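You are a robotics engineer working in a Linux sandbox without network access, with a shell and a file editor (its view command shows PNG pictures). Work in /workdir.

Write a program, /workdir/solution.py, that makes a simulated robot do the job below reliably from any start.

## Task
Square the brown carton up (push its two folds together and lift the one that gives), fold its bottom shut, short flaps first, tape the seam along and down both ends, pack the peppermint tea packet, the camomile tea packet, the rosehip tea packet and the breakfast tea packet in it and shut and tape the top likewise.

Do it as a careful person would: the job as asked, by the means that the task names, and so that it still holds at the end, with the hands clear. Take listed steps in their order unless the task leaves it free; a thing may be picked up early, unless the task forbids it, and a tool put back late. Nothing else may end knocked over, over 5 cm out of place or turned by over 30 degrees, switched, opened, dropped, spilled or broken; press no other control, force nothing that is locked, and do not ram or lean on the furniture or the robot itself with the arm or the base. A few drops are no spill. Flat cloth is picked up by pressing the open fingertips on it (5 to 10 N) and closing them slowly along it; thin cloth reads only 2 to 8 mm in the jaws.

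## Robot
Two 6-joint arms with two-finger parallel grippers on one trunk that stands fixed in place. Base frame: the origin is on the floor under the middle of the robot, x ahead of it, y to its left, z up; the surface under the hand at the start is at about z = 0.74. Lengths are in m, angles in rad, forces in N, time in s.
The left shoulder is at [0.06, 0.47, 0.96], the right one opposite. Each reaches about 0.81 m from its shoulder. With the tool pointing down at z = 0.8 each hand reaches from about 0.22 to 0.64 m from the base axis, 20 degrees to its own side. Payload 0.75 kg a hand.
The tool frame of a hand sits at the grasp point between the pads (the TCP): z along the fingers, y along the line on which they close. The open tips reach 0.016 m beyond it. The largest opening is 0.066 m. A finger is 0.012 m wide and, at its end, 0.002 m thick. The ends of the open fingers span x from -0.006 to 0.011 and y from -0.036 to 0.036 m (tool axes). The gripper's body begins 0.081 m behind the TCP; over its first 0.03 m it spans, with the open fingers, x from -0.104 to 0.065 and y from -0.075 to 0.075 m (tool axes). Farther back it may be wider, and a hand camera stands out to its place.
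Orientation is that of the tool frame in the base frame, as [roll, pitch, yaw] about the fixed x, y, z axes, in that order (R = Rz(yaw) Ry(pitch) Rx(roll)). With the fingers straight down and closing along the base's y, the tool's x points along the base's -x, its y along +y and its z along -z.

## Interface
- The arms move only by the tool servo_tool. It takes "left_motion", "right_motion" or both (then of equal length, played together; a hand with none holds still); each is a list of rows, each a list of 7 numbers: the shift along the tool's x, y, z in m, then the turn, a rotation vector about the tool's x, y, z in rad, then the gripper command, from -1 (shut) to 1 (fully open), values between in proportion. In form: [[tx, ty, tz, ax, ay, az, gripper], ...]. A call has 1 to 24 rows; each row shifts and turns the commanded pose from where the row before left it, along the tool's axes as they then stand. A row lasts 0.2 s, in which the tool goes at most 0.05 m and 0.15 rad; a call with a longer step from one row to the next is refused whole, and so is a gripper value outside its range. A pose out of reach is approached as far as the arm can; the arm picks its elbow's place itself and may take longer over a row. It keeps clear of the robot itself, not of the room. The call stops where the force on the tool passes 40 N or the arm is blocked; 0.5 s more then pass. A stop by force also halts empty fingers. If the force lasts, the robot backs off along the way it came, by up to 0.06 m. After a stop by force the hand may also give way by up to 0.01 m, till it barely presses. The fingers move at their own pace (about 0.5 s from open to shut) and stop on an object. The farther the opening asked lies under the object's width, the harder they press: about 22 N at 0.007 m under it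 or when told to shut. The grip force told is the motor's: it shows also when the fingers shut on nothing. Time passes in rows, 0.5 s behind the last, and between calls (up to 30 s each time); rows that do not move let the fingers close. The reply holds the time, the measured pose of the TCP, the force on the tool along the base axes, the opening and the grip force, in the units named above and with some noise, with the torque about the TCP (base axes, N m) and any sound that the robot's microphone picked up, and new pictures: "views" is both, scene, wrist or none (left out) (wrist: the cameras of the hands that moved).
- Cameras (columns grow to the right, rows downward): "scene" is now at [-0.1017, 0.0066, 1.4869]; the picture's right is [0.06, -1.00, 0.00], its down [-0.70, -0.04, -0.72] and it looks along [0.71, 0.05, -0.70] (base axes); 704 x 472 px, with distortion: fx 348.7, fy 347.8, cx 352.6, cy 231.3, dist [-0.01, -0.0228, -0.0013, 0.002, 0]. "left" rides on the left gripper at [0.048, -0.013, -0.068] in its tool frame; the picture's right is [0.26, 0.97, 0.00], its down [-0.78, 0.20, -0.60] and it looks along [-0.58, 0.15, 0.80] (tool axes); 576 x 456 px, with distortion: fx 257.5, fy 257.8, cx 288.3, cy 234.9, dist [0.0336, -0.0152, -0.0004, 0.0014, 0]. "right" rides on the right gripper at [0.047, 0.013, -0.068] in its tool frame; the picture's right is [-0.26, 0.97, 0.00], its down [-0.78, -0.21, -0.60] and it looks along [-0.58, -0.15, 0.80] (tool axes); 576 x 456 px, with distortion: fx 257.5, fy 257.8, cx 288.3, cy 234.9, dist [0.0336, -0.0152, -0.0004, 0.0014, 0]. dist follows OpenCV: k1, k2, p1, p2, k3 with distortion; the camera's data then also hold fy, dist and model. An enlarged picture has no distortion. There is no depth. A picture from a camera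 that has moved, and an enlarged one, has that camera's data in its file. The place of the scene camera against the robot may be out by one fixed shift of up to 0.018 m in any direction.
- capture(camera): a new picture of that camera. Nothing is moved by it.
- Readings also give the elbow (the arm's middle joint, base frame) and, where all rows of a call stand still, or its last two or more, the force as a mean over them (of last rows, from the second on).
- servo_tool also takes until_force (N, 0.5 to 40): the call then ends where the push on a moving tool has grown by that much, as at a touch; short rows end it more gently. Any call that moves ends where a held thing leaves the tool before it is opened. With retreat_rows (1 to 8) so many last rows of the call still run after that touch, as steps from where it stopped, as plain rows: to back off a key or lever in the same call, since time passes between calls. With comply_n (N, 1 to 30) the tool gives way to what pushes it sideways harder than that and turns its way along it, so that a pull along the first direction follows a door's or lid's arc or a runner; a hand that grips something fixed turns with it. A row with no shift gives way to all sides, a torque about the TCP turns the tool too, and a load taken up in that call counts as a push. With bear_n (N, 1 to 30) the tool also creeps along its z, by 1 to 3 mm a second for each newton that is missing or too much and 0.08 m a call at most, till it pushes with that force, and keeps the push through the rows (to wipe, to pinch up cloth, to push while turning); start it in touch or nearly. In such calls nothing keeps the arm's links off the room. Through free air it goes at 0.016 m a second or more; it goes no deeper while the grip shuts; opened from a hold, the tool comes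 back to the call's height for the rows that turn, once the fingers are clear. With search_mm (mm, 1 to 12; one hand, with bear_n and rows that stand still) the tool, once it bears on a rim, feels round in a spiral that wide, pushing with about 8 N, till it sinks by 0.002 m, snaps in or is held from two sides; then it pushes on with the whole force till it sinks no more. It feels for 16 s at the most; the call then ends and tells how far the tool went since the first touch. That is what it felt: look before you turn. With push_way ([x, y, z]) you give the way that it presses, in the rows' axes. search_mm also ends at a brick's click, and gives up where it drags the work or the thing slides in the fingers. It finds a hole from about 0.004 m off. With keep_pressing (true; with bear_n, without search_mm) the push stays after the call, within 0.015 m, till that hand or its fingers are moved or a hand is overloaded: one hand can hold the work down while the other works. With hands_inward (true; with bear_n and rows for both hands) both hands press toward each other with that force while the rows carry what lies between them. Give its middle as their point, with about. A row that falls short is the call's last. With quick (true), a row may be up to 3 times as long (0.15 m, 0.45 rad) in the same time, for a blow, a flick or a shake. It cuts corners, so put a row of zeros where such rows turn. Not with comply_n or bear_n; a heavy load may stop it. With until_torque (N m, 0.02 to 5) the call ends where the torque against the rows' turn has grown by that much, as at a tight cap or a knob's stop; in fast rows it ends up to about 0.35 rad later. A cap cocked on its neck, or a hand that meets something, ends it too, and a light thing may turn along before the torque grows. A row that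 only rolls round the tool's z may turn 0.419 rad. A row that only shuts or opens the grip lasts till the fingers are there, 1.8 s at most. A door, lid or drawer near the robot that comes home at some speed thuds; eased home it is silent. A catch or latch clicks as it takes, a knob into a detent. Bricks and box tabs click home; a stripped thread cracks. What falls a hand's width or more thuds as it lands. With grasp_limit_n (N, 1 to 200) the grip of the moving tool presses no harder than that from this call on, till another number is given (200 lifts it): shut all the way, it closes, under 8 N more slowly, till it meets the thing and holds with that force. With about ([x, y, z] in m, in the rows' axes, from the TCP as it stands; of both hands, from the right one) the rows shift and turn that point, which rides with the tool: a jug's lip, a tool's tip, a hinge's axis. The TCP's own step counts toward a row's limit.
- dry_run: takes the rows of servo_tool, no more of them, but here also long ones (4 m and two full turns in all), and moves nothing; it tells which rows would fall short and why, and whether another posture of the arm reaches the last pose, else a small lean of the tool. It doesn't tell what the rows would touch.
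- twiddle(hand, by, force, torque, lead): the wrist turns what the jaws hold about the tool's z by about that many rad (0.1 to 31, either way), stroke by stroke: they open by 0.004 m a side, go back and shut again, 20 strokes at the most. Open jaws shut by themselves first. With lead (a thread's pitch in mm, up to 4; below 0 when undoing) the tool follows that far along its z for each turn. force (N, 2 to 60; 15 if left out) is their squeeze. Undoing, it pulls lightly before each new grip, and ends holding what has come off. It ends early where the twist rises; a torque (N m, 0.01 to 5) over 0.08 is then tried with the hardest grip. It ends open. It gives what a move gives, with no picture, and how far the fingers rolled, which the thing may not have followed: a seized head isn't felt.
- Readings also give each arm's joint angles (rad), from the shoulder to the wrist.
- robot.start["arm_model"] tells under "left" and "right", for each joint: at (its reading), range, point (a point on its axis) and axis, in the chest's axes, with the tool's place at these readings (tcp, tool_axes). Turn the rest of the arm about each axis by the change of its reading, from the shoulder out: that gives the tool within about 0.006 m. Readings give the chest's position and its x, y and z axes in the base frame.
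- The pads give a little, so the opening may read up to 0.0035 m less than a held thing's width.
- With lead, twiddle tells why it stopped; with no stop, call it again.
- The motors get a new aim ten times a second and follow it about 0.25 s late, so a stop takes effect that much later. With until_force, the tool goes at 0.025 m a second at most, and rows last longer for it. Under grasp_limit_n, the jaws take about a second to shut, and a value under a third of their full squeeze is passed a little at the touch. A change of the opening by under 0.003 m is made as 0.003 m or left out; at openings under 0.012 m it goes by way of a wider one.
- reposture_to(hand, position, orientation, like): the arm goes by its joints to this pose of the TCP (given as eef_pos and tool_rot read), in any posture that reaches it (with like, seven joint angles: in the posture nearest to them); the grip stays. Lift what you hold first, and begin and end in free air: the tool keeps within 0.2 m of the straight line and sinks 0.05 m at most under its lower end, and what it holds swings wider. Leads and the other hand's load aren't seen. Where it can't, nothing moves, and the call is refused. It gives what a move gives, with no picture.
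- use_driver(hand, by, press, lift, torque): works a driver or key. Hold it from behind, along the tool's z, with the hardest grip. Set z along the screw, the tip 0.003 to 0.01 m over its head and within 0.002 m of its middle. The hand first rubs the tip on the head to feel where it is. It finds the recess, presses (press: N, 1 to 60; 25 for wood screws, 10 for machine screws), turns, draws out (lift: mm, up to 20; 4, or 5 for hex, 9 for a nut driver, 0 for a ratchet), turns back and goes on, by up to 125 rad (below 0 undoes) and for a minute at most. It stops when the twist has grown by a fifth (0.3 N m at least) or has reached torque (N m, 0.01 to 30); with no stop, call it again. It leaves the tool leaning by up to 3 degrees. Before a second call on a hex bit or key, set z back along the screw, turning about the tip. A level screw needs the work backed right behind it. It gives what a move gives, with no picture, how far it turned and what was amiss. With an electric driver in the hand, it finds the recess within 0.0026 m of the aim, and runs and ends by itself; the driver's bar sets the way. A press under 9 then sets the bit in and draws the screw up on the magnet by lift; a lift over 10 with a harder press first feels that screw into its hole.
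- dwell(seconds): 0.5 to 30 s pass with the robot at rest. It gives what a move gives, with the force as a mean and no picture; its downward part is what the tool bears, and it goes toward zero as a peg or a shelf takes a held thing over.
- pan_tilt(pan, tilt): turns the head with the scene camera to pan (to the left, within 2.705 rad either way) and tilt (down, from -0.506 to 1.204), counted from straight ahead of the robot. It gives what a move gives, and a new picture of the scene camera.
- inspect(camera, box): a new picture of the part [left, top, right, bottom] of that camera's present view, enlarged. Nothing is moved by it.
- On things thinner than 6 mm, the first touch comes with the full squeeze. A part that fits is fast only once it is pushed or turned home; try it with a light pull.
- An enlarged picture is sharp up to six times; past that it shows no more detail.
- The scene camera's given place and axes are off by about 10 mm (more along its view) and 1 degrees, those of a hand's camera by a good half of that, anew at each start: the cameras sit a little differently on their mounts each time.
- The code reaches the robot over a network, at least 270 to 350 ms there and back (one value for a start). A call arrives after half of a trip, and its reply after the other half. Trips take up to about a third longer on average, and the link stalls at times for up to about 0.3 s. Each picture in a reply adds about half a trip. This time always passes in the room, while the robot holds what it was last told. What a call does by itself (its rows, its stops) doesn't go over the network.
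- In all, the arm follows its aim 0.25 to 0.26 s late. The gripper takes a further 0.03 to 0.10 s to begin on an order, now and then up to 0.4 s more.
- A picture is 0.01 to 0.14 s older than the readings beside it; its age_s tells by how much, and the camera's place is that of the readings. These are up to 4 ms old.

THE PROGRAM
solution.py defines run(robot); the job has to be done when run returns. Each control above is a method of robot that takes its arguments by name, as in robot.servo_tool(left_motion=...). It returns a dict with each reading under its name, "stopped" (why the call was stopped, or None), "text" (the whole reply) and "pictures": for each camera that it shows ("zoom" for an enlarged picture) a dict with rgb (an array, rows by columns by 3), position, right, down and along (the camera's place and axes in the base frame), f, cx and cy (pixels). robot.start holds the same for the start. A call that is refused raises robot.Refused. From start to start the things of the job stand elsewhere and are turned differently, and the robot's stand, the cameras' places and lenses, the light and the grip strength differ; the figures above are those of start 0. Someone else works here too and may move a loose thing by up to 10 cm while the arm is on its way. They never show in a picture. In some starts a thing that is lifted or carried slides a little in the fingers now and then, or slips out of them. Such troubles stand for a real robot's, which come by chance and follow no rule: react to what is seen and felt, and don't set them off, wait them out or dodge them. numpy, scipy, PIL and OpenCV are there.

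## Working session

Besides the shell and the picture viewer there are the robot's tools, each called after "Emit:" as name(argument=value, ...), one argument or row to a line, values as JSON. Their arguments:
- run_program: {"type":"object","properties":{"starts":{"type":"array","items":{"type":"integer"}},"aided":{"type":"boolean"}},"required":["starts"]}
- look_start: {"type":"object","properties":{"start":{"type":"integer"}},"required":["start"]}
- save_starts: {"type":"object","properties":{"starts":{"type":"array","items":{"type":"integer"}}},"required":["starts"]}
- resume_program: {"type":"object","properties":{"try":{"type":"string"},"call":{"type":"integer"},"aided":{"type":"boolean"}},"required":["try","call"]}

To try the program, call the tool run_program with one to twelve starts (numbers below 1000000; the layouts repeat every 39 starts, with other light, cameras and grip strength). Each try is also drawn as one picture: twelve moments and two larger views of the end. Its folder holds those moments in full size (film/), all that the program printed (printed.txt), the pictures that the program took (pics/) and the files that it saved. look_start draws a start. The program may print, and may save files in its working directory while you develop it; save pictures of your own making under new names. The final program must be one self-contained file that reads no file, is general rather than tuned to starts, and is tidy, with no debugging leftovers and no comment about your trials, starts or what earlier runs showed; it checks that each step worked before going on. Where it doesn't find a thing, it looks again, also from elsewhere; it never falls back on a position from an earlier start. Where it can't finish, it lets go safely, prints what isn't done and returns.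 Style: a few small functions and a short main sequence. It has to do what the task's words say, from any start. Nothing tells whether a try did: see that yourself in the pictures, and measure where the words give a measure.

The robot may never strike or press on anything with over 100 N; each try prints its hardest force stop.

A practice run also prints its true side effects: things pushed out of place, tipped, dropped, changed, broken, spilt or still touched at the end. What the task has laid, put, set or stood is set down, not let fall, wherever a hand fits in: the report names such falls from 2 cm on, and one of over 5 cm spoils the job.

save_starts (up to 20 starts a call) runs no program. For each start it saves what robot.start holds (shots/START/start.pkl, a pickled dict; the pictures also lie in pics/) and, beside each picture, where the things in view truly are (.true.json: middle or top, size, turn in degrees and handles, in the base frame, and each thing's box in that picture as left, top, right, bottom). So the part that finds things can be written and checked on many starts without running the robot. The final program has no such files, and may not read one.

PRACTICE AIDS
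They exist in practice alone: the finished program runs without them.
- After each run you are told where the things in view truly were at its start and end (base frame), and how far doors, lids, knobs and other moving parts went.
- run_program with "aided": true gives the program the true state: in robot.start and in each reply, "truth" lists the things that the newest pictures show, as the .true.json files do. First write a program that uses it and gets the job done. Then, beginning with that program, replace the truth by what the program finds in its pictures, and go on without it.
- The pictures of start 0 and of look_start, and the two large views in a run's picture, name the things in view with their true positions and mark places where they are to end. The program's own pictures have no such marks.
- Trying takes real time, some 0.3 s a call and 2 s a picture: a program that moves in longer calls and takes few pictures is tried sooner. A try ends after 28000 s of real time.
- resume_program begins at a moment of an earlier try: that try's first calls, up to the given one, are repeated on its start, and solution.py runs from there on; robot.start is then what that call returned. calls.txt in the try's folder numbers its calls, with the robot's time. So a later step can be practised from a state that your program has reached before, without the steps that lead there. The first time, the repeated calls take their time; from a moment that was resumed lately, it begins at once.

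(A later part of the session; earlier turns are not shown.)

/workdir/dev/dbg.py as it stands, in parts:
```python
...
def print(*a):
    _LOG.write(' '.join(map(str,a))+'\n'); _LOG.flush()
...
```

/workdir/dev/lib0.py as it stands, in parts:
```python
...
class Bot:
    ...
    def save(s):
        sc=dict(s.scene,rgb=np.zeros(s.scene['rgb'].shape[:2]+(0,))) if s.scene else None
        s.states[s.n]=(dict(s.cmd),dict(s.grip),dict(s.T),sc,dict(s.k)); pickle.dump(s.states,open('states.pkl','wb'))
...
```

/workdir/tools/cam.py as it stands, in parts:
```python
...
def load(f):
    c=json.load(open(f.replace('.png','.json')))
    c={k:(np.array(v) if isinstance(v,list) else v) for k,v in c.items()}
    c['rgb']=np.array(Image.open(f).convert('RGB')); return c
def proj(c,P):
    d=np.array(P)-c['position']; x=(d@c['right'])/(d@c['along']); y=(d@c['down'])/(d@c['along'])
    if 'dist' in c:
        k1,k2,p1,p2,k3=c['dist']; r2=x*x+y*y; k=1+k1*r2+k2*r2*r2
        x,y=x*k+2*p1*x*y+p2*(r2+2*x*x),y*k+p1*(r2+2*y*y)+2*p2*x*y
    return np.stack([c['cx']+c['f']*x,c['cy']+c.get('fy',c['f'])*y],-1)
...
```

```bash
cd /workdir && cat dev/f3.py dev/h2.py dev/h3.py; sed -n '/^def run/,$p' runs/032*/solution.py; cat dev/h6.py
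```

```text
def run(robot):
    g=Rig(robot,('014_start28',31)); L,R=g.arms
    g.k['scene']=dict(g.call('pan_tilt',pan=-0.12,tilt=0.85)['pictures']['scene'],rgb=None)
    B=TF@pose([0.463,-0.119,0.894])@turn(Z,-88); u,v=B[:3,0],B[:3,1]
    P=apply(B,[0,-0.039,0]); C=A(0.40,-0.08,TABLE+0.163); ch=[]
    for s in (1,-1):
        T=pointing(P,v,s*Z); E=pointing(C-Y*0.076,-Z,-s*Y)
        ch.append([pose(-v*0.1+Z*0.05)@T,pose(-v*0.1)@T,T,shift(z=0.085)@T,pointing(P+Z*0.085+v*0.02,-Z,s*v),shift(z=0.06)@E,E])
    path,q=best_path(R,ch); print(q)
    g.swing(R,path[0],q); g.go(R,Goal(path[1],0.2)); g.go(R,path[2],speed=0.08); g.settle(R); g.show('in',R)
    g.go(R,Goal(path[2],SHUT),rest=3); g.show('shut',R); g.zoom(P); R.load=(0.9,A(0,0,0.04))
    g.go(R,path[3],speed=0.08); g.show('up',R); g.zoom(P)
    g.go(R,path[4],rate=0.5); g.show('turned',R); g.zoom(P); parts(g)
    g.go(R,path[5],rate=0.5); g.show('yawed',R); g.zoom(P); parts(g); g.mark()
    g.go(R,path[6],speed=0.05); g.show('down',R); parts(g); R.load=(0,A(0,0,0))
    g.go(R,Goal(path[6],0),rest=2); g.go(R,shift(z=0.12)@path[6],views='wrist'); g.show('away',R); g.zoom(P); parts(g); g.mark()
def hinge(B,yaw,along=0):
    """frame on a hinge: x inward, z up"""
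    return B@turn(Z,yaw+180)@(shift(-.1115,along,0) if yaw%180==0 else shift(-.076,along,.004))
def on_edge(H,t,lam,skew,s,up=0,o=0.016):
    return H@shift(z=up)@turn(Y,t)@shift(z=0.076)@turn(Y,65-lam-t)@turn(Z,skew)@pointing((0,0,0),lean(X,65),s*Z)@shift(0,s*(0.002+0.466*o),o)
def on_face(H,t,r,axes,up=0): return pose(apply(H@turn(Y,t),(-0.003,0,r))+Z*up,axes[:3,:3])
def edge_force(H,t,M): return (H@turn(Y,t))[:3,:3]@A(M/0.076*min(1,t/10),0,-min(7,M/0.076/np.tan(np.radians(max(t,1)))))
def edge_fold(H,ts,skew,s,M,drop=0.27):
    return [Goal(on_edge(H,0,70,skew,s,0.04)),Goal(on_edge(H,0,70,skew,s,0.01))]+[Goal(on_edge(H,t,70-drop*t,skew,s),push=edge_force(H,t,M)) for t in ts]
def run(robot):
    g=Rig(robot,('018_start28',44)); L,R=g.arms; S=(0.375,-0.14,-48)
    E=shift(S[0],S[1],-0.058)@turn(Z,S[2])@shift(-0.40,0.08)@R.goal
    g.go(R,shift(z=0.04)@E,rate=0.5); g.go(R,E,speed=0.05); R.load=(0,A(0,0,0))
    g.go(R,Goal(E,0),rest=2); g.go(R,shift(z=0.12)@E); g.go(R,Goal(shift(0,-0.15,0.13)@E,SHUT),views='both'); g.show('away',R); L.grip=SHUT; g.go(L,L.goal)
    for a,yaw in ((R,0),(L,180)):
        B=box_true(g,0.908,S); H=hinge(B,yaw)
        P,q=choose(a,[edge_fold(H,(0,15,35,55,78),k,s,0.2,0.1)+[Goal(on_edge(H,t,62,k,s,up)) for t,up in ((60,0),(40,0.003),(25,0.04))] for s in (1,-1) for k in (0,)])
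        g.swing(a,P[0].pose,q); g.go(a,*P[1:7],speed=0.05); g.show('fold',a); expect(g,B,(78,0,0,0) if a is R else (43,78,0,0)); g.zoom(B[:3,3])
        g.go(a,*P[7:],speed=0.05,views='scene'); g.show('out',a)
    g.mark(); B=box_true(g,0.908,S); HR,HL,H1=hinge(B,0,-0.05),hinge(B,180,-0.01),hinge(B,90,0.058)
    ts=((30,0.055),(40,0.004),(55,0),(75,0),(89,0)); F=lambda t:(0,0,-max(0,t-43)/50*3.7)
    PR,q=choose(R,[[Goal(pose(B[:3,1]*0.019)@on_face(HR,t,0.054,B@pointing(Z,lean(-X,10),s*Y),up),0.15,F(t)) for t,up in ts] for s in (1,-1)][:1]); g.swing(R,PR[0].pose,q)
    PL,q=choose(L,[[Goal(on_face(HL,t,0.05,B@pointing(Z,lean(X,42),s*Z),up),SHUT,F(t)) for t,up in ts] for s in (-1,)]); g.swing(L,PL[0].pose,q)
    g.move({R:PR[:1],L:PL[:1]},rest=2); g.move({R:PR[1:],L:PL[1:]},speed=0.05); g.show('held',L,R); expect(g,B,(89,89,0,0)); g.zoom(B[:3,3]); g.mark()
    T=pose(B[:3,1]*0.007)@R.goal; g.go(R,Goal(T,SHUT,R.push),rest=3); g.show('pinch',L,R)
    for t in (15,30,45): g.go(R,Goal(H1@turn(Y,t+3)@inv(H1)@T,SHUT,(0,0,-7)),rate=0.3); g.show('tilt',R); expect(g,B,(89,89,t,0))
    g.zoom(B[:3,3]); g.mark()
    H1=hinge(B,90,-0.06); ax=pointing(Z,lean(-B[:3,1]+0.6*B[:3,0],50),L.goal[:3,1])
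    g.go(L,L.goal@shift(z=-0.08),speed=0.08); g.show('left off',L)
    g.go(L,on_face(H1,-10,0.09,ax),on_face(H1,30,0.055,ax)); g.go(L,Goal(on_face(H1,45,0.055,ax),push=(0,0,-6)),speed=0.04); g.show('left on',L); expect(g,B,(89,85,45,0))
    g.go(R,Goal(R.goal,-0.6),rest=2); g.go(R,R.goal@shift(z=-0.11),speed=0.08); g.show('right off',R); g.zoom(B[:3,3])
    g.go(L,*[Goal(on_face(H1,t,0.055,ax),push=(0,0,-f)) for t,f in ((60,6.3),(75,5.6),(90,9))],speed=0.05,views='scene'); g.show('left down',L); expect(g,B,(90,90,90,0)); g.mark()
    B=box_true(g,0.908,S); H2=hinge(B,270,-0.05)
    P,q=choose(R,[edge_fold(H2,(0,15,35,55,75,89),0,s,0.3,0.1) for s in (1,-1)]); g.go(R,Goal(R.goal,SHUT)); g.swing(R,P[0].pose,q); g.go(R,*P[1:],speed=0.05); g.show('second',R); expect(g,B,(90,90,90,90)); g.zoom(B[:3,3]); g.mark()
@guarded
def run(robot):
    g=Rig(robot,('032_start28',71)); L,R=g.arms; S=(0.38,-0.045,-25)
    B=box_true(g,0.908,S); H1=hinge(B,90,-0.045); T=B@pointing([0,-0.035,-0.010],-Z,X)
    g.go(R,Goal(T,push=-3*B[:3,0]-3*Z),Goal(T,push=-4*Z),speed=0.03); g.show('slid',L,R)
    g.go(L,shift(z=0.015)@L.goal,speed=0.03); g.show('left up',L,R); g.go(L,L.goal@shift(z=-0.12),speed=0.08); g.show('left off',R); g.zoom(B[:3,3]); sane(g); g.mark()
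    lf=lambda t: A(min(2,t/5) if t<20 else 0,0,-min(12,3.95/np.sin(np.radians(max(t,1)))))
    long_fold=lambda H,ts,s:[Goal(on_edge(H,0,70,0,s,up)) for up in (0.04,0.01)]+[Goal(on_edge(H,t,70-0.08*t,0,s),push=H[:3,:3]@lf(t)) for t in ts]
    P1,q=choose(L,[long_fold(H1,(0,10,20,33,45,60,75,89),s) for s in (1,-1)])
    g.swing(L,P1[0].pose,q); g.go(L,*P1[1:6],speed=0.04); g.show('tilt',L,R); expect(g,B,(98,86,33,0)); g.zoom(B[:3,3]); sane(g)
    g.go(R,shift(z=0.11)@R.goal,speed=0.08); g.go(L,P1[6],speed=0.04); g.show('right off',L); sane(g); g.mark()
    H2=hinge(B,270,-0.05)
    P,q=choose(R,[long_fold(H2,(0,10,20,35,55,80),s)+[Goal(on_edge(H2,t,63,0,s,up)) for t,up in ((60,0),(42,0.003),(28,0.03))] for s in (1,-1)])
    g.go(R,Goal(pose(-B[:3,1]*0.06+Z*0.02)@R.goal,SHUT)); g.swing(R,P[0].pose,q); g.go(R,*P[1:8],speed=0.05); g.show('second',R); g.go(R,*P[8:],speed=0.05); g.show('out',R); sane(g)
    ax=pointing(Z,lean(B[:3,1],45),R.goal[:3,1])
    g.go(R,*[Goal(on_face(H2,t,0.05,ax,up),push=(0,0,-f)) for t,up,f in ((20,0.03,0),(40,0.003,0),(55,0,2.5),(75,0,5),(90,0,8))],speed=0.05); g.show('face',R)
    g.go(L,*P1[7:],Goal(P1[-1].pose,push=(0,0,-11)),speed=0.05); g.show('first',L); expect(g,B,(90,90,90,90)); g.zoom(B[:3,3])
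    g.go(R,R.goal@shift(z=-0.1),speed=0.08,views='scene'); g.show('right off',L); g.zoom(B[:3,3]); g.mark()
def run(robot):
    g=Rig(robot,('030_start28',58)); L,R=g.arms; S=(0.38,-0.045,-25)
    g.go(L,shift(0,0.12,0.03)@L.goal); transfer(g,(0.375,-0.14,-52),S); g.mark()
    B=box_true(g,0.908,S); HR,HL,H1=hinge(B,0,0.035),hinge(B,180,0),hinge(B,90,-0.045)
    ts=((20,0.03),(35,0.002),(55,0),(75,0),(90,0),(98,0)); F=lambda t,f:(0,0,-np.clip((t-39)/40,0,1)*f)
    ax=B@pointing(Z,-Z,X)
    PR,q=choose(R,[[Goal(on_face(HR,t,0.068,ax,up)@shift(y=-0.034),OPEN,F(t,2.9)) for t,up in ts]]); g.swing(R,PR[0].pose,q)
    PL,q=choose(L,[[Goal(on_face(HL,min(t,94),0.045,B@pointing(Z,lean(X,50),s*Z),up),SHUT,F(t,4.4)) for t,up in ts] for s in (1,-1)]); g.swing(L,PL[0].pose,q)
    g.move({R:PR[:1],L:PL[:1]},rest=2); g.move({R:PR[1:],L:PL[1:]},speed=0.05); g.show('held',L,R); expect(g,B,(98,94,0,0)); g.zoom(B[:3,3]); g.mark()
    g.go(L,shift(z=0.015)@L.goal,speed=0.03); g.show('left up',L,R); g.go(L,L.goal@shift(z=-0.12),speed=0.08); g.show('left off',R); g.zoom(B[:3,3]); sane(g)
    lf=lambda t: A(min(2,t/5) if t<20 else 0,0,-min(12,3.95/np.sin(np.radians(max(t,1)))))
    long_fold=lambda H,ts,s:[Goal(on_edge(H,0,70,0,s,up)) for up in (0.04,0.01)]+[Goal(on_edge(H,t,70-0.08*t,0,s),push=H[:3,:3]@lf(t)) for t in ts]
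    P1,q=choose(L,[long_fold(H1,(0,10,20,33,45,60,75,89),s) for s in (1,-1)])
    g.swing(L,P1[0].pose,q); g.go(L,*P1[1:6],speed=0.04); g.show('tilt',L,R); expect(g,B,(98,86,33,0)); g.zoom(B[:3,3]); sane(g)
    g.go(R,shift(z=0.11)@R.goal,speed=0.08); g.go(L,P1[6],speed=0.04); g.show('right off',L); sane(g); g.mark()
    H2=hinge(B,270,-0.05)
    P,q=choose(R,[long_fold(H2,(0,10,20,35,55,80),s)+[Goal(on_edge(H2,t,63,0,s,up)) for t,up in ((60,0),(42,0.003),(28,0.03))] for s in (1,-1)])
    g.go(R,Goal(pose(-B[:3,1]*0.06+Z*0.02)@R.goal,SHUT)); g.swing(R,P[0].pose,q); g.go(R,*P[1:8],speed=0.05); g.show('second',R); g.go(R,*P[8:],speed=0.05); g.show('out',R); sane(g)
    ax=pointing(Z,lean(B[:3,1],45),R.goal[:3,1])
    g.go(R,*[Goal(on_face(H2,t,0.05,ax,up),push=(0,0,-f)) for t,up,f in ((20,0.03,0),(40,0.003,0),(55,0,2.5),(75,0,5),(90,0,8))],speed=0.05); g.show('face',R)
    g.go(L,*P1[7:],Goal(P1[-1].pose,push=(0,0,-11)),speed=0.05); g.show('first',L); expect(g,B,(90,90,90,90)); g.zoom(B[:3,3])
    g.go(R,R.goal@shift(z=-0.1),speed=0.08,views='scene'); g.show('right off',L); g.zoom(B[:3,3]); g.mark()
@guarded
def run(robot):
    g=Rig(robot,('033_start28',89)); L,R=g.arms; S=(0.38,-0.057,-28)
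    B=box_true(g,0.9138,S); d=-B[:3,0]; g.k['B']=B; N=apply(B,(-0.11,0,-0.0))
    def sh(tag): gun_show(g,f'{tag} {(apply(inv(B),g.where(R)[:3,3])*1000).round()} {force(g,R).round(1)}')
    g.T['red tape gun']={'centre':[0.576,-0.466,0.769],'yaw':10}
    G=gun_true(g); H=pointing([-0.034,-0.0165,-0.022],lean(X,38),-Y); T=G@H; g.k['G']=G
    p,q=choose(R,[[shift(z=0.15)@T,T]])
    g.go(R,shift(0,-0.12,0.03)@R.goal); g.swing(R,p[0],q); g.go(R,Goal(shift(z=0.08)@T,0.3),views='wrist'); g.go(R,T,speed=0.06)
    g.go(R,Goal(T,SHUT),rest=3,views='wrist'); H=pointing([-0.038,-0.0165,-0.019],lean(X,49),-Y)
    R.frame=TIPS@inv(H)@ROLLER; R.load=(4.4,A(-0.115,0.05,0))
    g.go(R,shift(z=0.12)@R.goal,shift(-0.08,0,0.2)@R.goal,speed=0.08,views='wrist'); sh('lifted')
    p,q=choose(R,[[gp(B,-.15,0.0,-8),gp(B,-.125,-.05,-8),gp(B,-.125,.012,-8),gp(B,0.05,.012,-5)]])
    sweep(g,R,shift(-0.0,-0.2,0)@p[0],q); g.go(R,p[0],gp(B,-0.145,-0.05,-8),speed=0.1,views='wrist'); sh('upright'); g.mark()
    g.go(R,Goal(gp(B,-0.1253,-0.05,-8),push=d*2.5),speed=0.03); sh('press')
    g.go(R,Goal(gp(B,-0.1253,-0.002,-8),push=d*2.5+Z),speed=0.03); sh('up')
    g.go(R,Goal(gp(B,-0.122,0.008,-8),push=d*1.5),Goal(gp(B,-0.11,0.012,-5),push=d-Z*3),Goal(gp(B,-0.03,0.012,5),push=d-Z*5),speed=0.03,views='wrist'); sh('along')
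    s=np.sign(L.goal[2,1]); pin=B@pointing((-0.02,0.047,0),lean(-Y,50),s*Z)
    g.go(L,Goal(shift(z=0.02)@L.goal),speed=0.05); g.go(L,shift(z=0.02)@pin,speed=0.1); g.go(L,Goal(pin,push=-8*Z),speed=0.04); g.show('pin',L); g.mark()
    g.go(R,Goal(gp(B,0.1,0.012,55),push=d-Z*3.5),speed=0.04,rate=0.3,views='wrist'); sh('end'); g.mark()
    for x,z,t,f in ((0.117,0.011,55,-2.5*Z),(0.125,0.002,55,-Z-1.5*d),(0.1253,-0.02,55,-2*d),(0.1253,-0.05,55,-2*d),(0.1253,-0.05,35,-2*d)):
        g.go(R,Goal(gp(B,x,z,t),push=f),speed=0.03,rate=0.3); sh((x,z,t))
    g.go(R,gp(B,0.15,-0.03,35),gp(B,0.15,0.04,20),gp(B,0.05,0.06,0),speed=0.08); g.zoom(N,0.15); g.show('end'); g.mark()
```

```bash
cd /workdir && cat dev/shapes.py dev/scan1.py dev/scan3.py dev/pack1.py tools/cam.py tools/mont.py tools/last.sh tools/q.sh; ls runs | tail -5; ls runs/046*; cat runs/046*/log.txt | cut -c1-250 | tail -20
```

```text
from scipy.spatial import cKDTree
def boxpts(lo,hi,d=0.008):
    ax=[np.linspace(a,b,max(2,int(np.ceil((b-a)/d))+1)) for a,b in zip(lo,hi)]
    P=np.stack(np.meshgrid(*ax,indexing='ij'),-1).reshape(-1,3)
    return P[(np.isclose(P,lo)|np.isclose(P,hi)).any(1)]
def cyl(c,r,z0,z1):
    a=np.linspace(0,6.283,max(8,int(r*700)),endpoint=False); return np.array([[c[0]+k*r*np.cos(t),c[1]+k*r*np.sin(t),z] for t in a for z,k in [(z,1) for z in np.linspace(z0,z1,6)]+[(z0,.6),(z1,.6),(z0,.2),(z1,.2)]])
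BODY=np.vstack([boxpts((-.02,-.075,-.097),(.02,.075,-.072)),boxpts((-.038,-.025,-.135),(.03,.025,-.09)),boxpts((-.025,-.025,-.2),(.03,.03,-.135)),
  apply(shift(.053,0,-.08)@turn(Y,45),boxpts((-.008,-.024,-.008),(.008,.024,.008))),apply(shift(-.088,0,-.115)@turn(Y,25),boxpts((-.021,-.024,-.014),(.021,.024,.014))),boxpts((-.07,-.015,-.13),(-.038,.015,-.113))])
def hand_pts(grip):
    w=(grip+1)*0.0165; F=[]
    for z in np.linspace(0.016,-0.072,13):
        d=0.016-z; hx=np.interp(d,[0,.05,.064,.072,.088],[.006,.019,.027,.02,.02]); yo=np.interp(d,[0,.045,.06],[.002,.023,.026])
        F+=[[x,s*(w+y),z] for x in np.linspace(-hx,hx,4) for y in (min(d*.1,.007),yo) for s in (1,-1)]
    return np.vstack([F,BODY])
GUNPTS=np.vstack([cyl((.0375,.0075),.055,-.026,.026),cyl((.1415,-.0505),.012,-.027,.027),boxpts((-.1535,-.0275,-.017),(-.0235,-.0055,.017)),boxpts((.125,-.035,-.027),(.131,-.026,.027)),boxpts((-.03,-.04,-.029),(.1,.02,-.027))])
def arm_pts(a,q,grip):
    T,P,H=a.chain(q); pts=[apply(T,hand_pts(grip))]; rad=[np.zeros(len(pts[0]))]
    if a.load[0]>3: pts.append(apply(T@a.frame@shift(-0.1415,0.0505),GUNPTS)); rad.append(np.zeros(len(GUNPTS)))
    for i,j,r in ((1,2,.035),(2,3,.03),(3,4,.04)):
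        pts.append(np.linspace(P[i],P[j],12)); rad.append(np.full(12,r))
    return np.vstack(pts),np.concatenate(rad)
def gap(A,B):
    (P,r),(Q,s)=A,B; best=9
    for rr in np.unique(s):
        d,_=cKDTree(Q[s==rr]).query(P); best=min(best,(d-r-rr).min())
    return best
def boxgap(A,T,lo,hi):
    P=apply(inv(T),A[0]); d=np.maximum(np.array(lo)-P,P-np.array(hi)); return (np.linalg.norm(np.maximum(d,0),axis=1)+np.minimum(d.max(1),0)-A[1]).min()
def room(A): return dict(table=(A[0][:,2]-A[1]).min()-TABLE,board=boxgap(A,np.eye(4),(-1,-1,0),(.185,1,.833)),leaflet=boxgap(A,np.eye(4),(.62,-.5,0),(1,.2,1.01)),mast=boxgap(A,np.eye(4),(-.3,-.05,0),(-.1,.05,1.55)))
def panels(B,ang):
    """B at short hinge level; ang = (+x,-x,+y,-y) flap angles"""
    out={}
    for n,yaw,dist,half,z,t in (('+x',0,.1115,.071,0,ang[0]),('-x',180,.1115,.071,0,ang[1]),('+y',90,.076,.11,.004,ang[2]),('-y',270,.076,.11,.004,ang[3])):
        H=B@turn(Z,yaw)@shift(dist,0,z); out['wall'+n]=(H,(-.002,-half,-.09),(.002,half,0)); out['flap'+n]=(H@turn(Y,-t),(-.002,-half,0),(.002,half,.076))
    return out
def expect(g,B,ang,tag=''):
    bad={}
    for a in g.arms:
        P,r=arm_pts(a,a.joints,a.grip); nf=len(hand_pts(0))-len(BODY)
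        for n,b in panels(B,ang).items():
            d=boxgap((P[nf:],r[nf:]),*b); f=boxgap((P[80:nf],r[80:nf]),*b)
            if d<0.008: bad[a.name[0]+' body '+n]=round(d*1000)
            if f<0.003: bad[a.name[0]+' finger '+n]=round(f*1000)
    if bad: builtins.print('expect',tag,ang,bad)
exec(open('src/a_base.py').read()); exec(open('src/b_rig.py').read())
np.set_printoptions(precision=2,suppress=True,linewidth=200)
def rate(arm,poses):
    best=None
    dense=[between(A,B,p) for A,B in zip(poses,poses[1:]+poses[-1:]) for p in np.linspace(0,1,steps_needed(A,B,0.02,0.1),endpoint=False)]
    for first in arm.postures(poses[0]):
        path=[first]
        try:
            for T in dense: path.append(arm.nearest(T,path[-1]))
        except Trouble: continue
        path=np.array(path); jump=np.abs(np.diff(path,axis=0)).max()
        if jump>0.6: continue
        room=min((path-LOWEST).min(),(HIGHEST-path).min(),np.abs(path[:,4]).min(),path[:,2].min()-0.37)
        if best is None or room>best[0]: best=(room,path)
    return best
ROLLER=shift(0.1415,-0.0505)
def gp(B,x,z,t): return B@pose((x,0,z),np.c_[-Z,-X,Y])@turn(Z,t)
def tape(B): return [gp(B,-.15,-.05,-5),gp(B,-.125,-.05,-5),gp(B,-.125,.012,-5),gp(B,0.05,.012,10),gp(B,.125,.012,55),gp(B,.125,-.05,55),gp(B,.14,-.06,25)]
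if __name__=='__main__':
  for name,side in (('right',-1),('left',1)):
    a=Arm(name,side)
    for s in (1,-1):
        a.frame=TIPS@inv(pointing([-0.034,-0.0165,-0.022],lean(X,35),s*Y))@ROLLER
        print(name,'cube','under' if s>0 else 'top'); hs=range(-180,180,15); print('          ',*[f'{h:4d}' for h in hs])
        for x,y in ((.38,0),(.38,-.06),(.38,-.14),(.38,-.22),(.44,-.14),(.44,-.22)):
            out=[]
            for h in hs:
                r=[rate(a,tape(shift(x,y*-side,z)@turn(Z,h))) for z in (.914,.843)]
                out.append('   .' if None in r else f'{min(k[0] for k in r)*100:4.0f}')
            print(f'{x:.2f} {y*-side:5.2f}',*out)
__name__='x'; exec(open('dev/scan1.py').read())
H0=pointing([-0.034,-0.0165,-0.022],lean(X,35),-Y); E=shift(.008,0,-.013)@turn(Y,14); H=inv(E)@H0; print(H[:3,3]*1000,np.degrees(np.arctan2(H[0,2],-H[2,2])))
def tape(B): return [gp(B,-.145,-.05,-8),gp(B,-.125,-.05,-8),gp(B,-.125,.012,-8),gp(B,0.0,.012,10),gp(B,.125,.012,55),gp(B,.125,-.05,55),gp(B,.125,-.05,40)]
a=Arm('right',-1); a.frame=TIPS@inv(H)@ROLLER
hs=range(90,210,8); print('          ',*[f'{h:7d}' for h in hs])
for x,y in ((.38,0),(.38,-.06),(.38,-.14),(.38,-.22),(.42,0),(.42,-.06),(.42,-.14),(.42,-.22)):
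    out=[]
    for h in hs:
        r=[rate(a,tape(shift(x,y,z)@turn(Z,h))) for z in (.914,.843)]
        out.append('/'.join('  .' if k is None else f'{k[0]*100:3.0f}' for k in r))
    print(f'{x:.2f} {y:5.2f}',*out)
for z in (.914,.843):
    r=rate(a,tape(shift(.38,-.06,z)@turn(Z,146))); print(r and r[1][::3])
exec(open('src/a_base.py').read()); exec(open('src/b_rig.py').read()); exec(open('dev/shapes.py').read())
np.set_printoptions(precision=1,suppress=True,linewidth=200)
HP=apply(inv(TIPS),hand_pts(0.6))
def clear(P):
    # distance of points to the tube (inner .10975 x .07425, tops .912/.916)
    dx=np.hypot(np.maximum(.10975-np.abs(P[:,0]),0),np.maximum(P[:,2]-.912,0))-np.minimum(np.maximum(np.abs(P[:,0])-.10975,0),np.maximum(.912-P[:,2],0))
    dy=np.hypot(np.maximum(.07425-np.abs(P[:,1]),0),np.maximum(P[:,2]-.916,0))-np.minimum(np.maximum(np.abs(P[:,1])-.07425,0),np.maximum(.916-P[:,2],0))
    return min(dx.min(),dy.min())
for psi in (0,15,30,45,60):
  for lam in (-30,-15,0,10,15,20,25,30,35):
    P0=apply(turn(Z,psi)@pointing((0,0,.773),lean(-Y,lam),X),HP); P0=P0[P0[:,2]<.95]
    res=[]
    for x in np.arange(-.06,.061,.015):
        c,y=max((clear(P0+[x,y,0]),y) for y in np.arange(-.06,.061,.003)); res.append(f'{c*1000:4.0f}@{y*1000:3.0f}')
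    print(psi,f'{lam:3d}',*res)
print(pointing((0,0,.773),lean(-Y,20),X))
import json,numpy as np,cv2
from PIL import Image
def load(f):
    c=json.load(open(f.replace('.png','.json')))
    c={k:(np.array(v) if isinstance(v,list) else v) for k,v in c.items()}
    c['rgb']=np.array(Image.open(f).convert('RGB')); return c
def proj(c,P):
    d=np.array(P)-c['position']; x=(d@c['right'])/(d@c['along']); y=(d@c['down'])/(d@c['along'])
    if 'dist' in c:
        k1,k2,p1,p2,k3=c['dist']; r2=x*x+y*y; k=1+k1*r2+k2*r2*r2
        x,y=x*k+2*p1*x*y+p2*(r2+2*x*x),y*k+p1*(r2+2*y*y)+2*p2*x*y
    return np.stack([c['cx']+c['f']*x,c['cy']+c.get('fy',c['f'])*y],-1)
def rect(c,o,yaw,z,xr,yr,res):
    a=np.radians(yaw); ex=np.array([np.cos(a),np.sin(a),0]); ey=np.array([-np.sin(a),np.cos(a),0])
    xs=np.arange(xr[0],xr[1],res); ys=np.arange(yr[1],yr[0],-res)
    P=np.array([o[0],o[1],z])+xs[None,:,None]*ex+ys[:,None,None]*ey
    uv=proj(c,P).astype(np.float32); im=cv2.remap(c['rgb'],uv[...,0],uv[...,1],cv2.INTER_CUBIC)
    for x in np.arange(np.ceil(xr[0]*50)/50,xr[1],0.02):
        i=int((x-xr[0])/res); im[::3,min(i,im.shape[1]-1)]=(0,255,255); cv2.putText(im,f'{x*1000:.0f}',(i+1,10),0,0.35,(255,255,0))
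    for y in np.arange(np.ceil(yr[0]*50)/50,yr[1],0.02):
        i=int((yr[1]-y)/res); im[min(i,im.shape[0]-1),::3]=(0,255,255); cv2.putText(im,f'{y*1000:.0f}',(1,i-1),0,0.35,(255,255,0))
    return im
import sys
from PIL import Image, ImageDraw
# usage: mont.py cols scale files...
cols=int(sys.argv[1]); sc=float(sys.argv[2]); fs=sys.argv[3:]
ims=[Image.open(f).convert('RGB') for f in fs]
ims=[im.resize((int(im.width*sc),int(im.height*sc)),Image.LANCZOS) for im in ims]
W=max(i.width for i in ims);H=max(i.height for i in ims)
M=Image.new('RGB',(W*cols,H*((len(ims)+cols-1)//cols)))
for i,im in enumerate(ims):
    ImageDraw.Draw(im).text((3,3),'/'.join(fs[i].split('/')[-3:]),fill=(255,255,0))
    M.paste(im,((i%cols)*W,(i//cols)*H))
M.save('/tmp/m.png')
#!/bin/bash
# last.sh [cols] [scale] [glob]
cd /workdir; date +%T; d=$(ls -d runs/* | sort -t/ -k2 -n | tail -1); cut -c1-${W:-190} $d/log.txt | tail -${N:-70}; ls $d/pics/*_${3:-zoom}.png >/dev/null 2>&1 && python3 tools/mont.py ${1:-2} ${2:-1} $d/pics/*_${3:-zoom}.png
#!/bin/bash
/workdir/tools/p.sh $* | sed 's/\[0.307, 0.125, 0.058\] {}.*//; s/ bb:.* rb:[0-9]*//; s/| r.* w=/w=/' | awk '/^ gun/{g=$0;next}{print $0 g; g=""}'
042_start28
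043_start28
044_start28
045_start28
046_start28
calls.txt
film
film.png
log.txt
pics
printed.txt
rec.pkl
solution.py
st108.pkl
st119.pkl
   gun: c [ 3.4 -4.7  0.6] h [ 3.8 -6.5 -2.9] [0.307, 0.125, 0.058] {} []
[110] (0.103, 0.02, 30) [-102.   13.   20.] [ 0.2  0.2 -2.2] box [0.416, 0.011, 0.864] 152.0 90 bb:90 bt:2 bw:90 fb:90 lb:90 lw:90 rb:90 rt:-0 rw:90 | r [300.   6. 934.] e=[ 1.1 -0.6 -0.5] r=[-0.3 -0.5  0.2] F=[-0.2, -8.5, -7.0] w=21.8
   gun: c [ 2.5 -6.2  1. ] h [ 3.  -7.5 -3.1] [0.307, 0.125, 0.058] {} []
[112] (0.135, -0.012, 58, -2) [-129.   13.   -3.] [ 0.   0.2 -1. ] box [0.416, 0.011, 0.864] 152.0 90 bb:90 bt:2 bw:90 fb:90 lb:90 lw:90 rb:90 rt:-0 rw:90 | r [275.  18. 911.] e=[ 1.9 -1.4  4.5] r=[-0.5 -0.5  0.2] F=[-0.4, 1.3, -1.7] w=21.8
   [113] >> ['heard: rip']
   gun: c [  4.9 -11.4   2.7] h [ 3.2 -1.6 -2.8] [0.307, 0.125, 0.058] {} []
[113] (0.1253, -0.012, 55, -6, -4.5, 1.5) [-111.   13.   -2.] [ 4.6  0.7 -2.5] box [0.416, 0.011, 0.864] 152.0 90 bb:90 bt:2 bw:90 fb:90 lb:90 lw:90 rb:90 rt:-0 rw:90 | r [292.  10. 912.] e=[ 1.3 -1.8 -4.5] r=[-1.9 -0.7  0.4] F=[-5.0, 9.5, -6.0] w=23
   gun: c [  5.9 -12.2   4.3] h [ 4.6 -0.7 -2.9] [0.307, 0.125, 0.058] {} []
[114] (0.1253, -0.028, 55, -6, -4.5, 2.5) [-111.   12.  -11.] [ 4.7  2.1 -4. ] box [0.416, 0.01, 0.864] 152.0 90 bb:90 bt:2 bw:90 fb:90 lb:90 lw:90 rb:90 rt:-0 rw:90 | r [291.   9. 902.] e=[ 1.  -2.3  2. ] r=[-1.1 -0.6  0. ] F=[-4.9, 2.4, -1.6] w=23.
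   [115] >> ['heard: rip']
   gun: c [  6.  -10.8   4. ] h [ 4.6  0.1 -2.6] [0.307, 0.125, 0.058] {} []
[115] (0.1253, -0.047, 55, -6, -4.5, 2.5) [-111.   10.  -32.] [ 4.4  2.5 -3. ] box [0.416, 0.01, 0.864] 152.0 90 bb:90 bt:2 bw:90 fb:90 lb:90 lw:90 rb:90 rt:-0 rw:90 | r [291.   8. 882.] e=[ 0.3 -3.9  0.1] r=[-1.3 -0.1 -0.2] F=[-4.3, 1.9, -0.8] w=23.
   gun: c [  5.7 -11.1   3.7] h [ 4.8 -0.4 -2.4] [0.307, 0.125, 0.058] {} []
[116] (0.1253, -0.066, 55, -6, -4.5, 2.5) [-111.   12.  -52.] [ 4.4  1.3 -2.9] box [0.416, 0.01, 0.864] 152.0 90 bb:90 bt:2 bw:90 fb:90 lb:90 lw:90 rb:90 rt:-0 rw:90 | r [291.   9. 861.] e=[ 0.7 -2.4 -1. ] r=[-0.8 -0.2 -0.2] F=[-3.8, 3.6, -1.1] w=23.
   gun: c [  6.4 -10.8   3.9] h [ 5.6 -0.4 -2.3] [0.307, 0.125, 0.058] {} []
[117] (0.1253, -0.06, 33, -4, -2, 0) [-115.   16.  -51.] [ 4.4  1.3 -8.6] box [0.417, 0.01, 0.864] 152.0 90 bb:90 bt:2 bw:90 fb:90 lb:90 lw:90 rb:90 rt:-0 rw:90 | r [290.  15. 863.] e=[0.4 2.6 4. ] r=[-1.3 -2.   2.2] F=[-3.7, 10.2, -2.1] w=23.7
   [118] >> ['heard: snap']
   gun: c [ 7.6 -7.5 -1.3] h [ 6.  -2.4 -1. ] [0.307, 0.125, 0.058] {} []
[119] end box [0.417, 0.01, 0.864] 152.0 90 bb:90 bw:90 fb:90 ft:-0 lb:90 lw:90 rb:90 rt:-0 rw:90 | r [387. -52. 974.] e=[ 1.5 -0.8 -0. ] r=[ 0.1 -0.5 -0.2] F=[-6.2, -5.8, -8.4] w=22.6
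=== MARK 119 t=266.8 
```

View /workdir/start0/pics/000_scene.png

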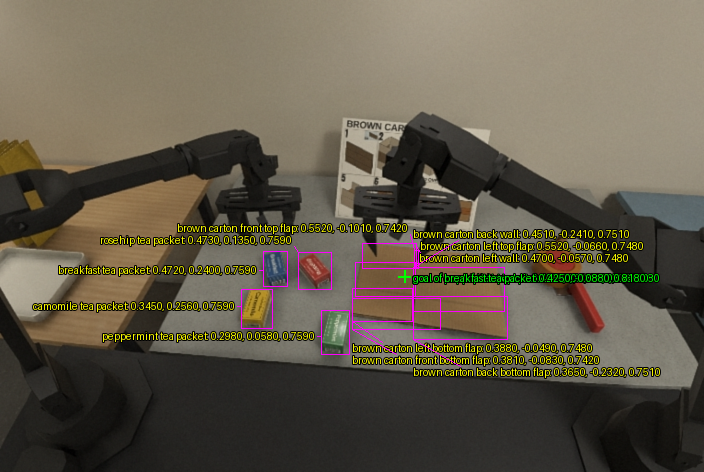

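```bash
cd /workdir && cat > /tmp/lay.py <<'E'
import sys; sys.path.insert(0,'tools')
from cam import *
ims=[]
for s in range(int(sys.argv[1]),int(sys.argv[2])):
    c=load(f'shots/{s}/pics/000_scene.png'); T=json.load(open(f'shots/{s}/pics/000_scene.true.json'))
    res=.0035
    ys=np.arange(.55,-.8,-res); xs=np.arange(.8,.15,-res)
    P=np.stack(np.broadcast_arrays(xs[:,None],ys[None,:],0.74),-1)
    uv=proj(c,P).astype(np.float32); im=cv2.remap(c['rgb'],uv[...,0],uv[...,1],cv2.INTER_LINEAR)
    for x in (.2,.4,.6): im[int((.8-x)/res),::4]=(0,255,255)
    for y in (-.4,-.2,0,.2): im[::4,int((.55-y)/res)]=(0,255,255)
    cv2.putText(im,str(s),(2,14),0,.5,(255,255,0),2)
    ims.append(im)
while len(ims)%4: ims.append(ims[0]*0)
Image.fromarray(np.vstack([np.hstack(ims[i:i+4]) for i in range(0,len(ims),4)])).save('/tmp/m.png')
E
python3 /tmp/lay.py 0 20; cp /tmp/m.png /tmp/m1.png; python3 /tmp/lay.py 20 39
```

```text
(no output)
```

View /tmp/m1.png

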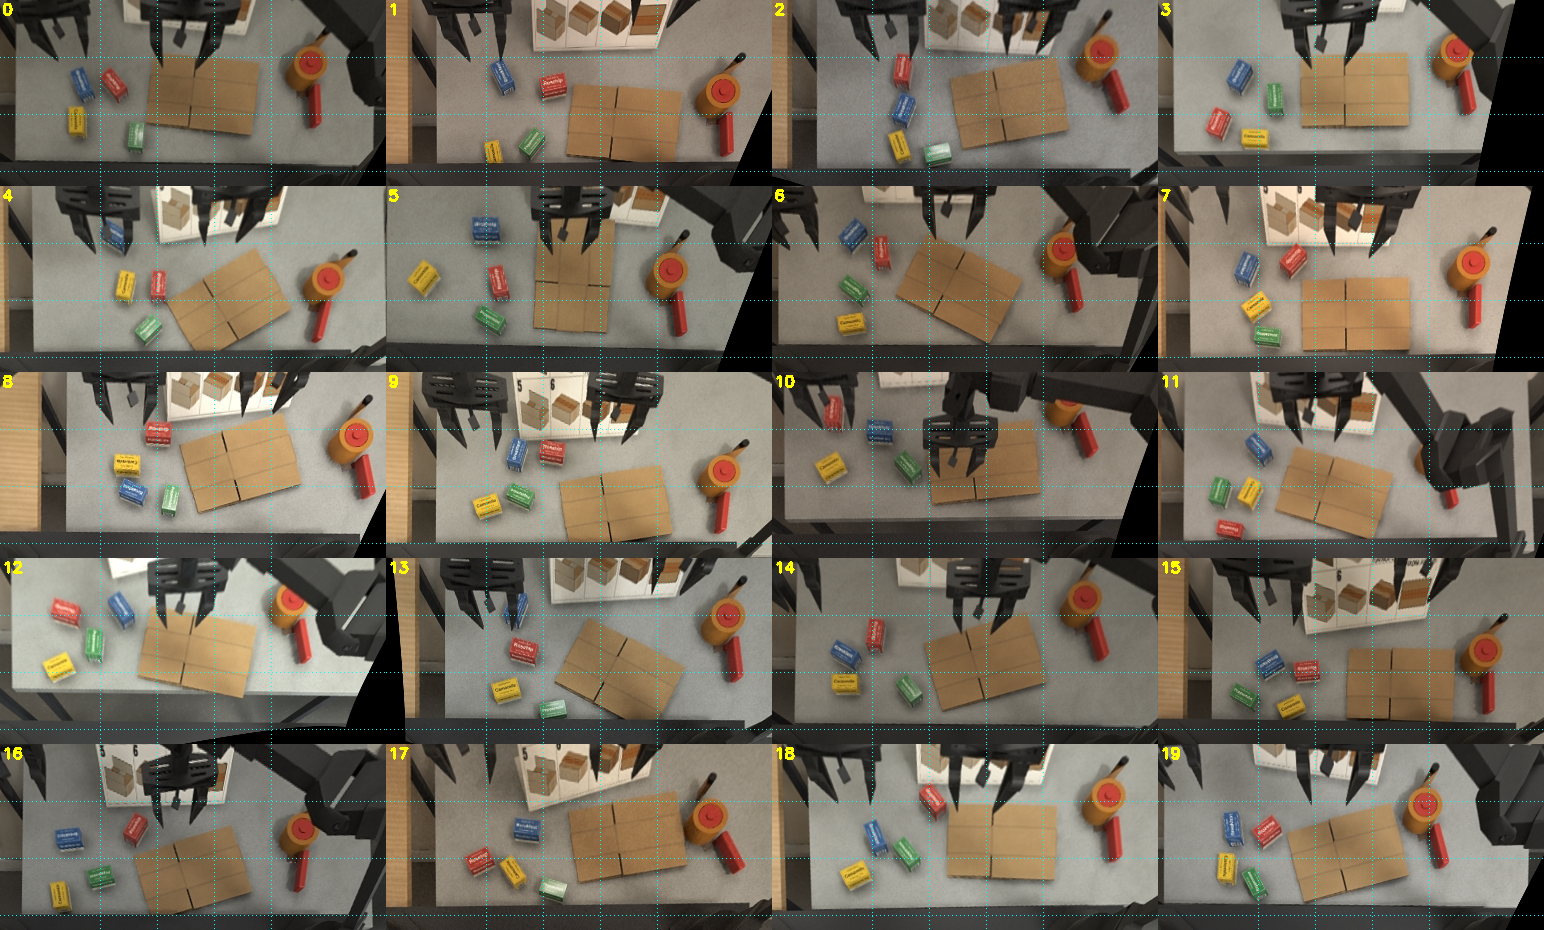

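View /tmp/m.png

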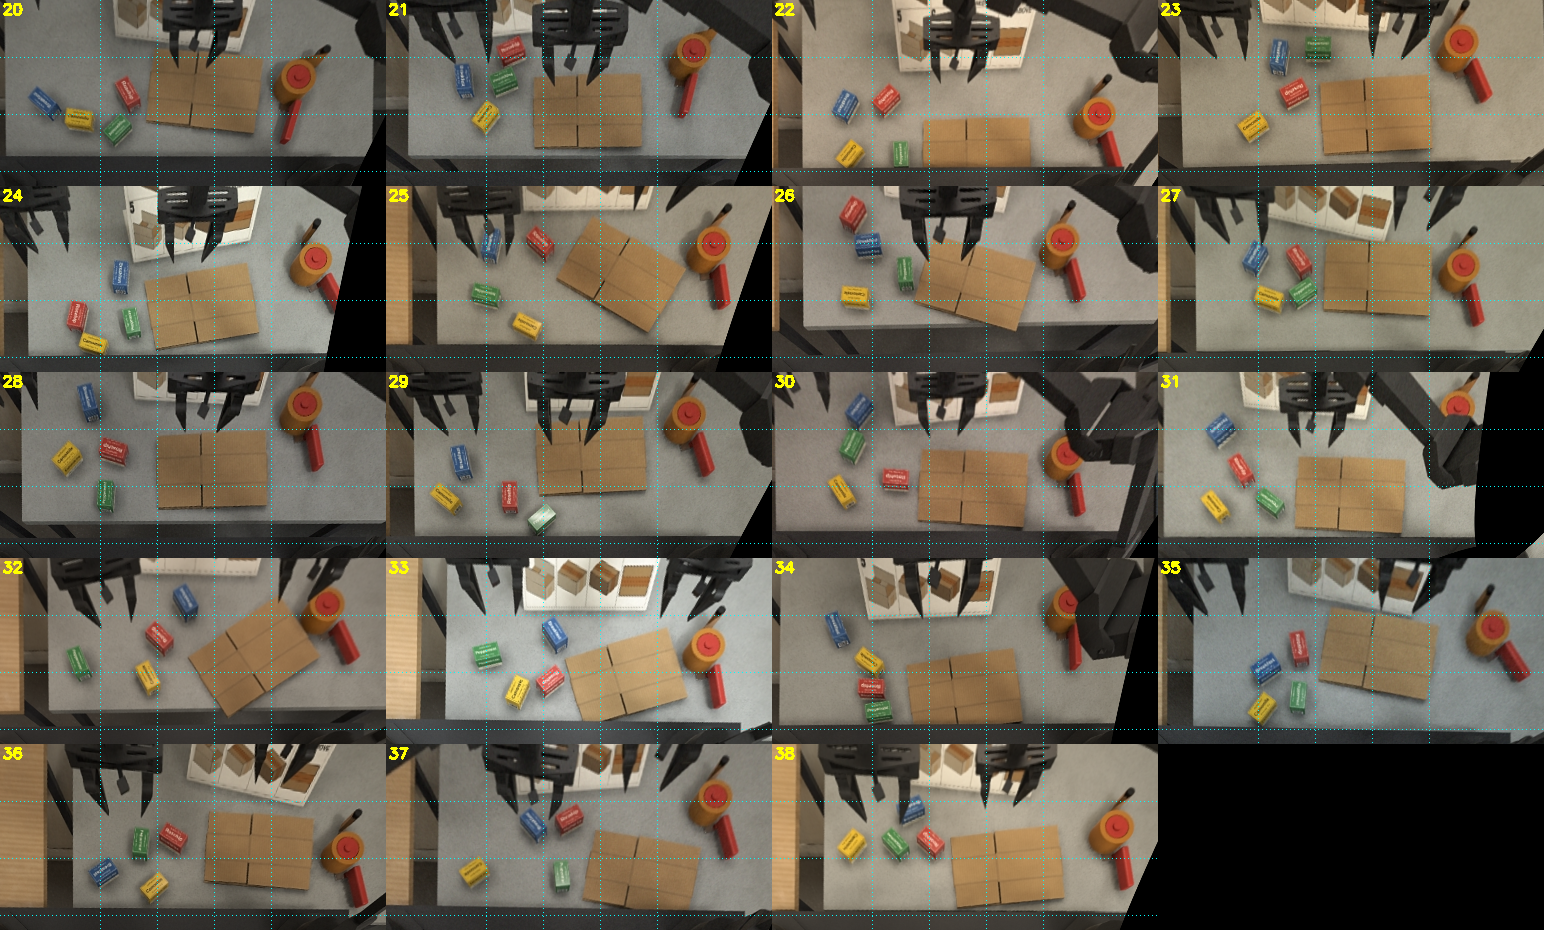

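```bash
cd /workdir
python3 - <<'E'
import json
for s in range(39):
    T={t['name']:t for t in json.load(open(f'shots/{s}/pics/000_scene.true.json'))}
    if s==22: print([ (n,t) for n,t in T.items() if not n.startswith('brown carton ') and 'packet' not in n])
    l=[t for n,t in T.items() if 'leaflet' in n or 'sheet' in n or 'instr' in n]
    print(s,[(t['centre'],t['size'],t.get('yaw')) for t in l], [ (t['centre'][2],t.get('tilt')) for n,t in T.items() if 'packet' in n and t['centre'][2]!=0.759])
E
```

```text
Traceback (most recent call last):
  File "<stdin>", line 3, in <module>
TypeError: string indices must be integers, not 'str'
```

```bash
cd /workdir && head -c 600 shots/22/pics/000_scene.true.json; python3 - <<'E'
import json
for s in range(39):
    J=json.load(open(f'shots/{s}/pics/000_scene.true.json')); J=[v for v in J.values() if isinstance(v,list)][0]
    T={t['name']:t for t in J}
    if s==22: print([ t for n,t in T.items() if not n.startswith('brown carton ') and 'packet' not in n])
E
```

```text
{"time_s": 0.0, "things": [{"name": "peppermint tea packet", "centre": [0.249, 0.084, 0.759], "size": [0.084, 0.048, 0.038], "yaw": 2.0, "tilt": 0, "foot_top_z": [0.74, 0.778], "box": [272, 275, 300, 317]}, {"name": "brown carton inside", "top": [0.219, -0.098, 0.818], "size": [0.208, 0.138], "yaw": -90.0}, {"name": "camomile tea packet", "centre": [0.251, 0.255, 0.759], "size": [0.084, 0.048, 0.038], "yaw": 141.0, "tilt": 0, "foot_top_z": [0.74, 0.778], "box": [173, 280, 226, 324]}, {"name": "rosehip tea packet", "centre": [0.437, 0.133, 0.759], "size": [0.084, 0.048, 0.038], "yaw": 136.0, "t[{'name': 'leaflet', 'centre': [0.655, -0.117, 0.873], 'size': [0.42, 0.193, 0.265], 'yaw': -88.0, 'tilt': 0, 'foot_top_z': [0.74, 1.005], 'box': [267, 52, 452, 193]}]
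```

```bash
cd /workdir && python3 - <<'E'
import json
for s in range(39):
    T={t['name']:t for t in json.load(open(f'shots/{s}/pics/000_scene.true.json'))['things']}
    l=T.get('leaflet'); g=T.get('red tape gun')
    print(s,l and (l['centre'][:2],l['yaw']), g and (g['centre'][:2],g['yaw']), [n for n in T if not n.startswith('brown') and 'packet' not in n and n not in('leaflet','red tape gun')],end=' | ')
E
python3 tools/mont.py 2 1 shots/22/pics/000_scene.png shots/12/pics/000_scene.png runs/046_start28/film/$(ls runs/046_start28/film | tail -1) runs/046_start28/film/$(ls runs/046_start28/film | tail -2|head -1); ls runs/046_start28/film
```

```text
0 None None [] | 1 ([0.7, -0.168], -89.0) None [] | 2 ([0.709, -0.203], -93.0) ([0.533, -0.572], 20.0) [] | 3 None None [] | 4 None None [] | 5 None ([0.406, -0.396], 9.0) [] | 6 None None [] | 7 None None [] | 8 ([0.721, -0.218], -83.0) None [] | 9 ([0.694, -0.126], -87.0) None [] | 10 None None [] | 11 None None [] | 12 None None [] | 13 ([0.717, -0.232], -86.0) ([0.49, -0.6], 7.0) [] | 14 None None [] | 15 ([0.643, -0.142], -82.0) ([0.393, -0.548], 1.0) [] | 16 ([0.71, -0.029], -88.0) None [] | 17 ([0.687, -0.124], -75.0) None [] | 18 None None [] | 19 None None [] | 20 ([0.689, -0.068], -97.0) ([0.407, -0.43], -16.0) [] | 21 None None [] | 22 ([0.655, -0.117], -88.0) None [] | 23 None ([0.546, -0.519], 22.0) [] | 24 ([0.68, -0.132], -79.0) None [] | 25 None None [] | 26 None None [] | 27 None ([0.444, -0.528], 12.0) [] | 28 None None [] | 29 None None [] | 30 ([0.694, -0.085], -84.0) None [] | 31 ([0.745, 0.031], -96.0) None [] | 32 None ([0.539, -0.555], 25.0) [] | 33 ([0.704, -0.148], -89.0) ([0.414, -0.553], 9.0) [] | 34 None None [] | 35 ([0.723, -0.152], -99.0) None [] | 36 ([0.717, -0.34], -102.0) ([0.364, -0.656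], 13.0) [] | 37 None None [] | 38 ([0.733, -0.133], -96.0) None [] | 00_213s.png
01_213s.png
02_224s.png
03_224s.png
04_236s.png
05_236s.png
06_250s.png
07_250s.png
08_267s.png
09_267s.png
10_267s.png
11_267s.png
```

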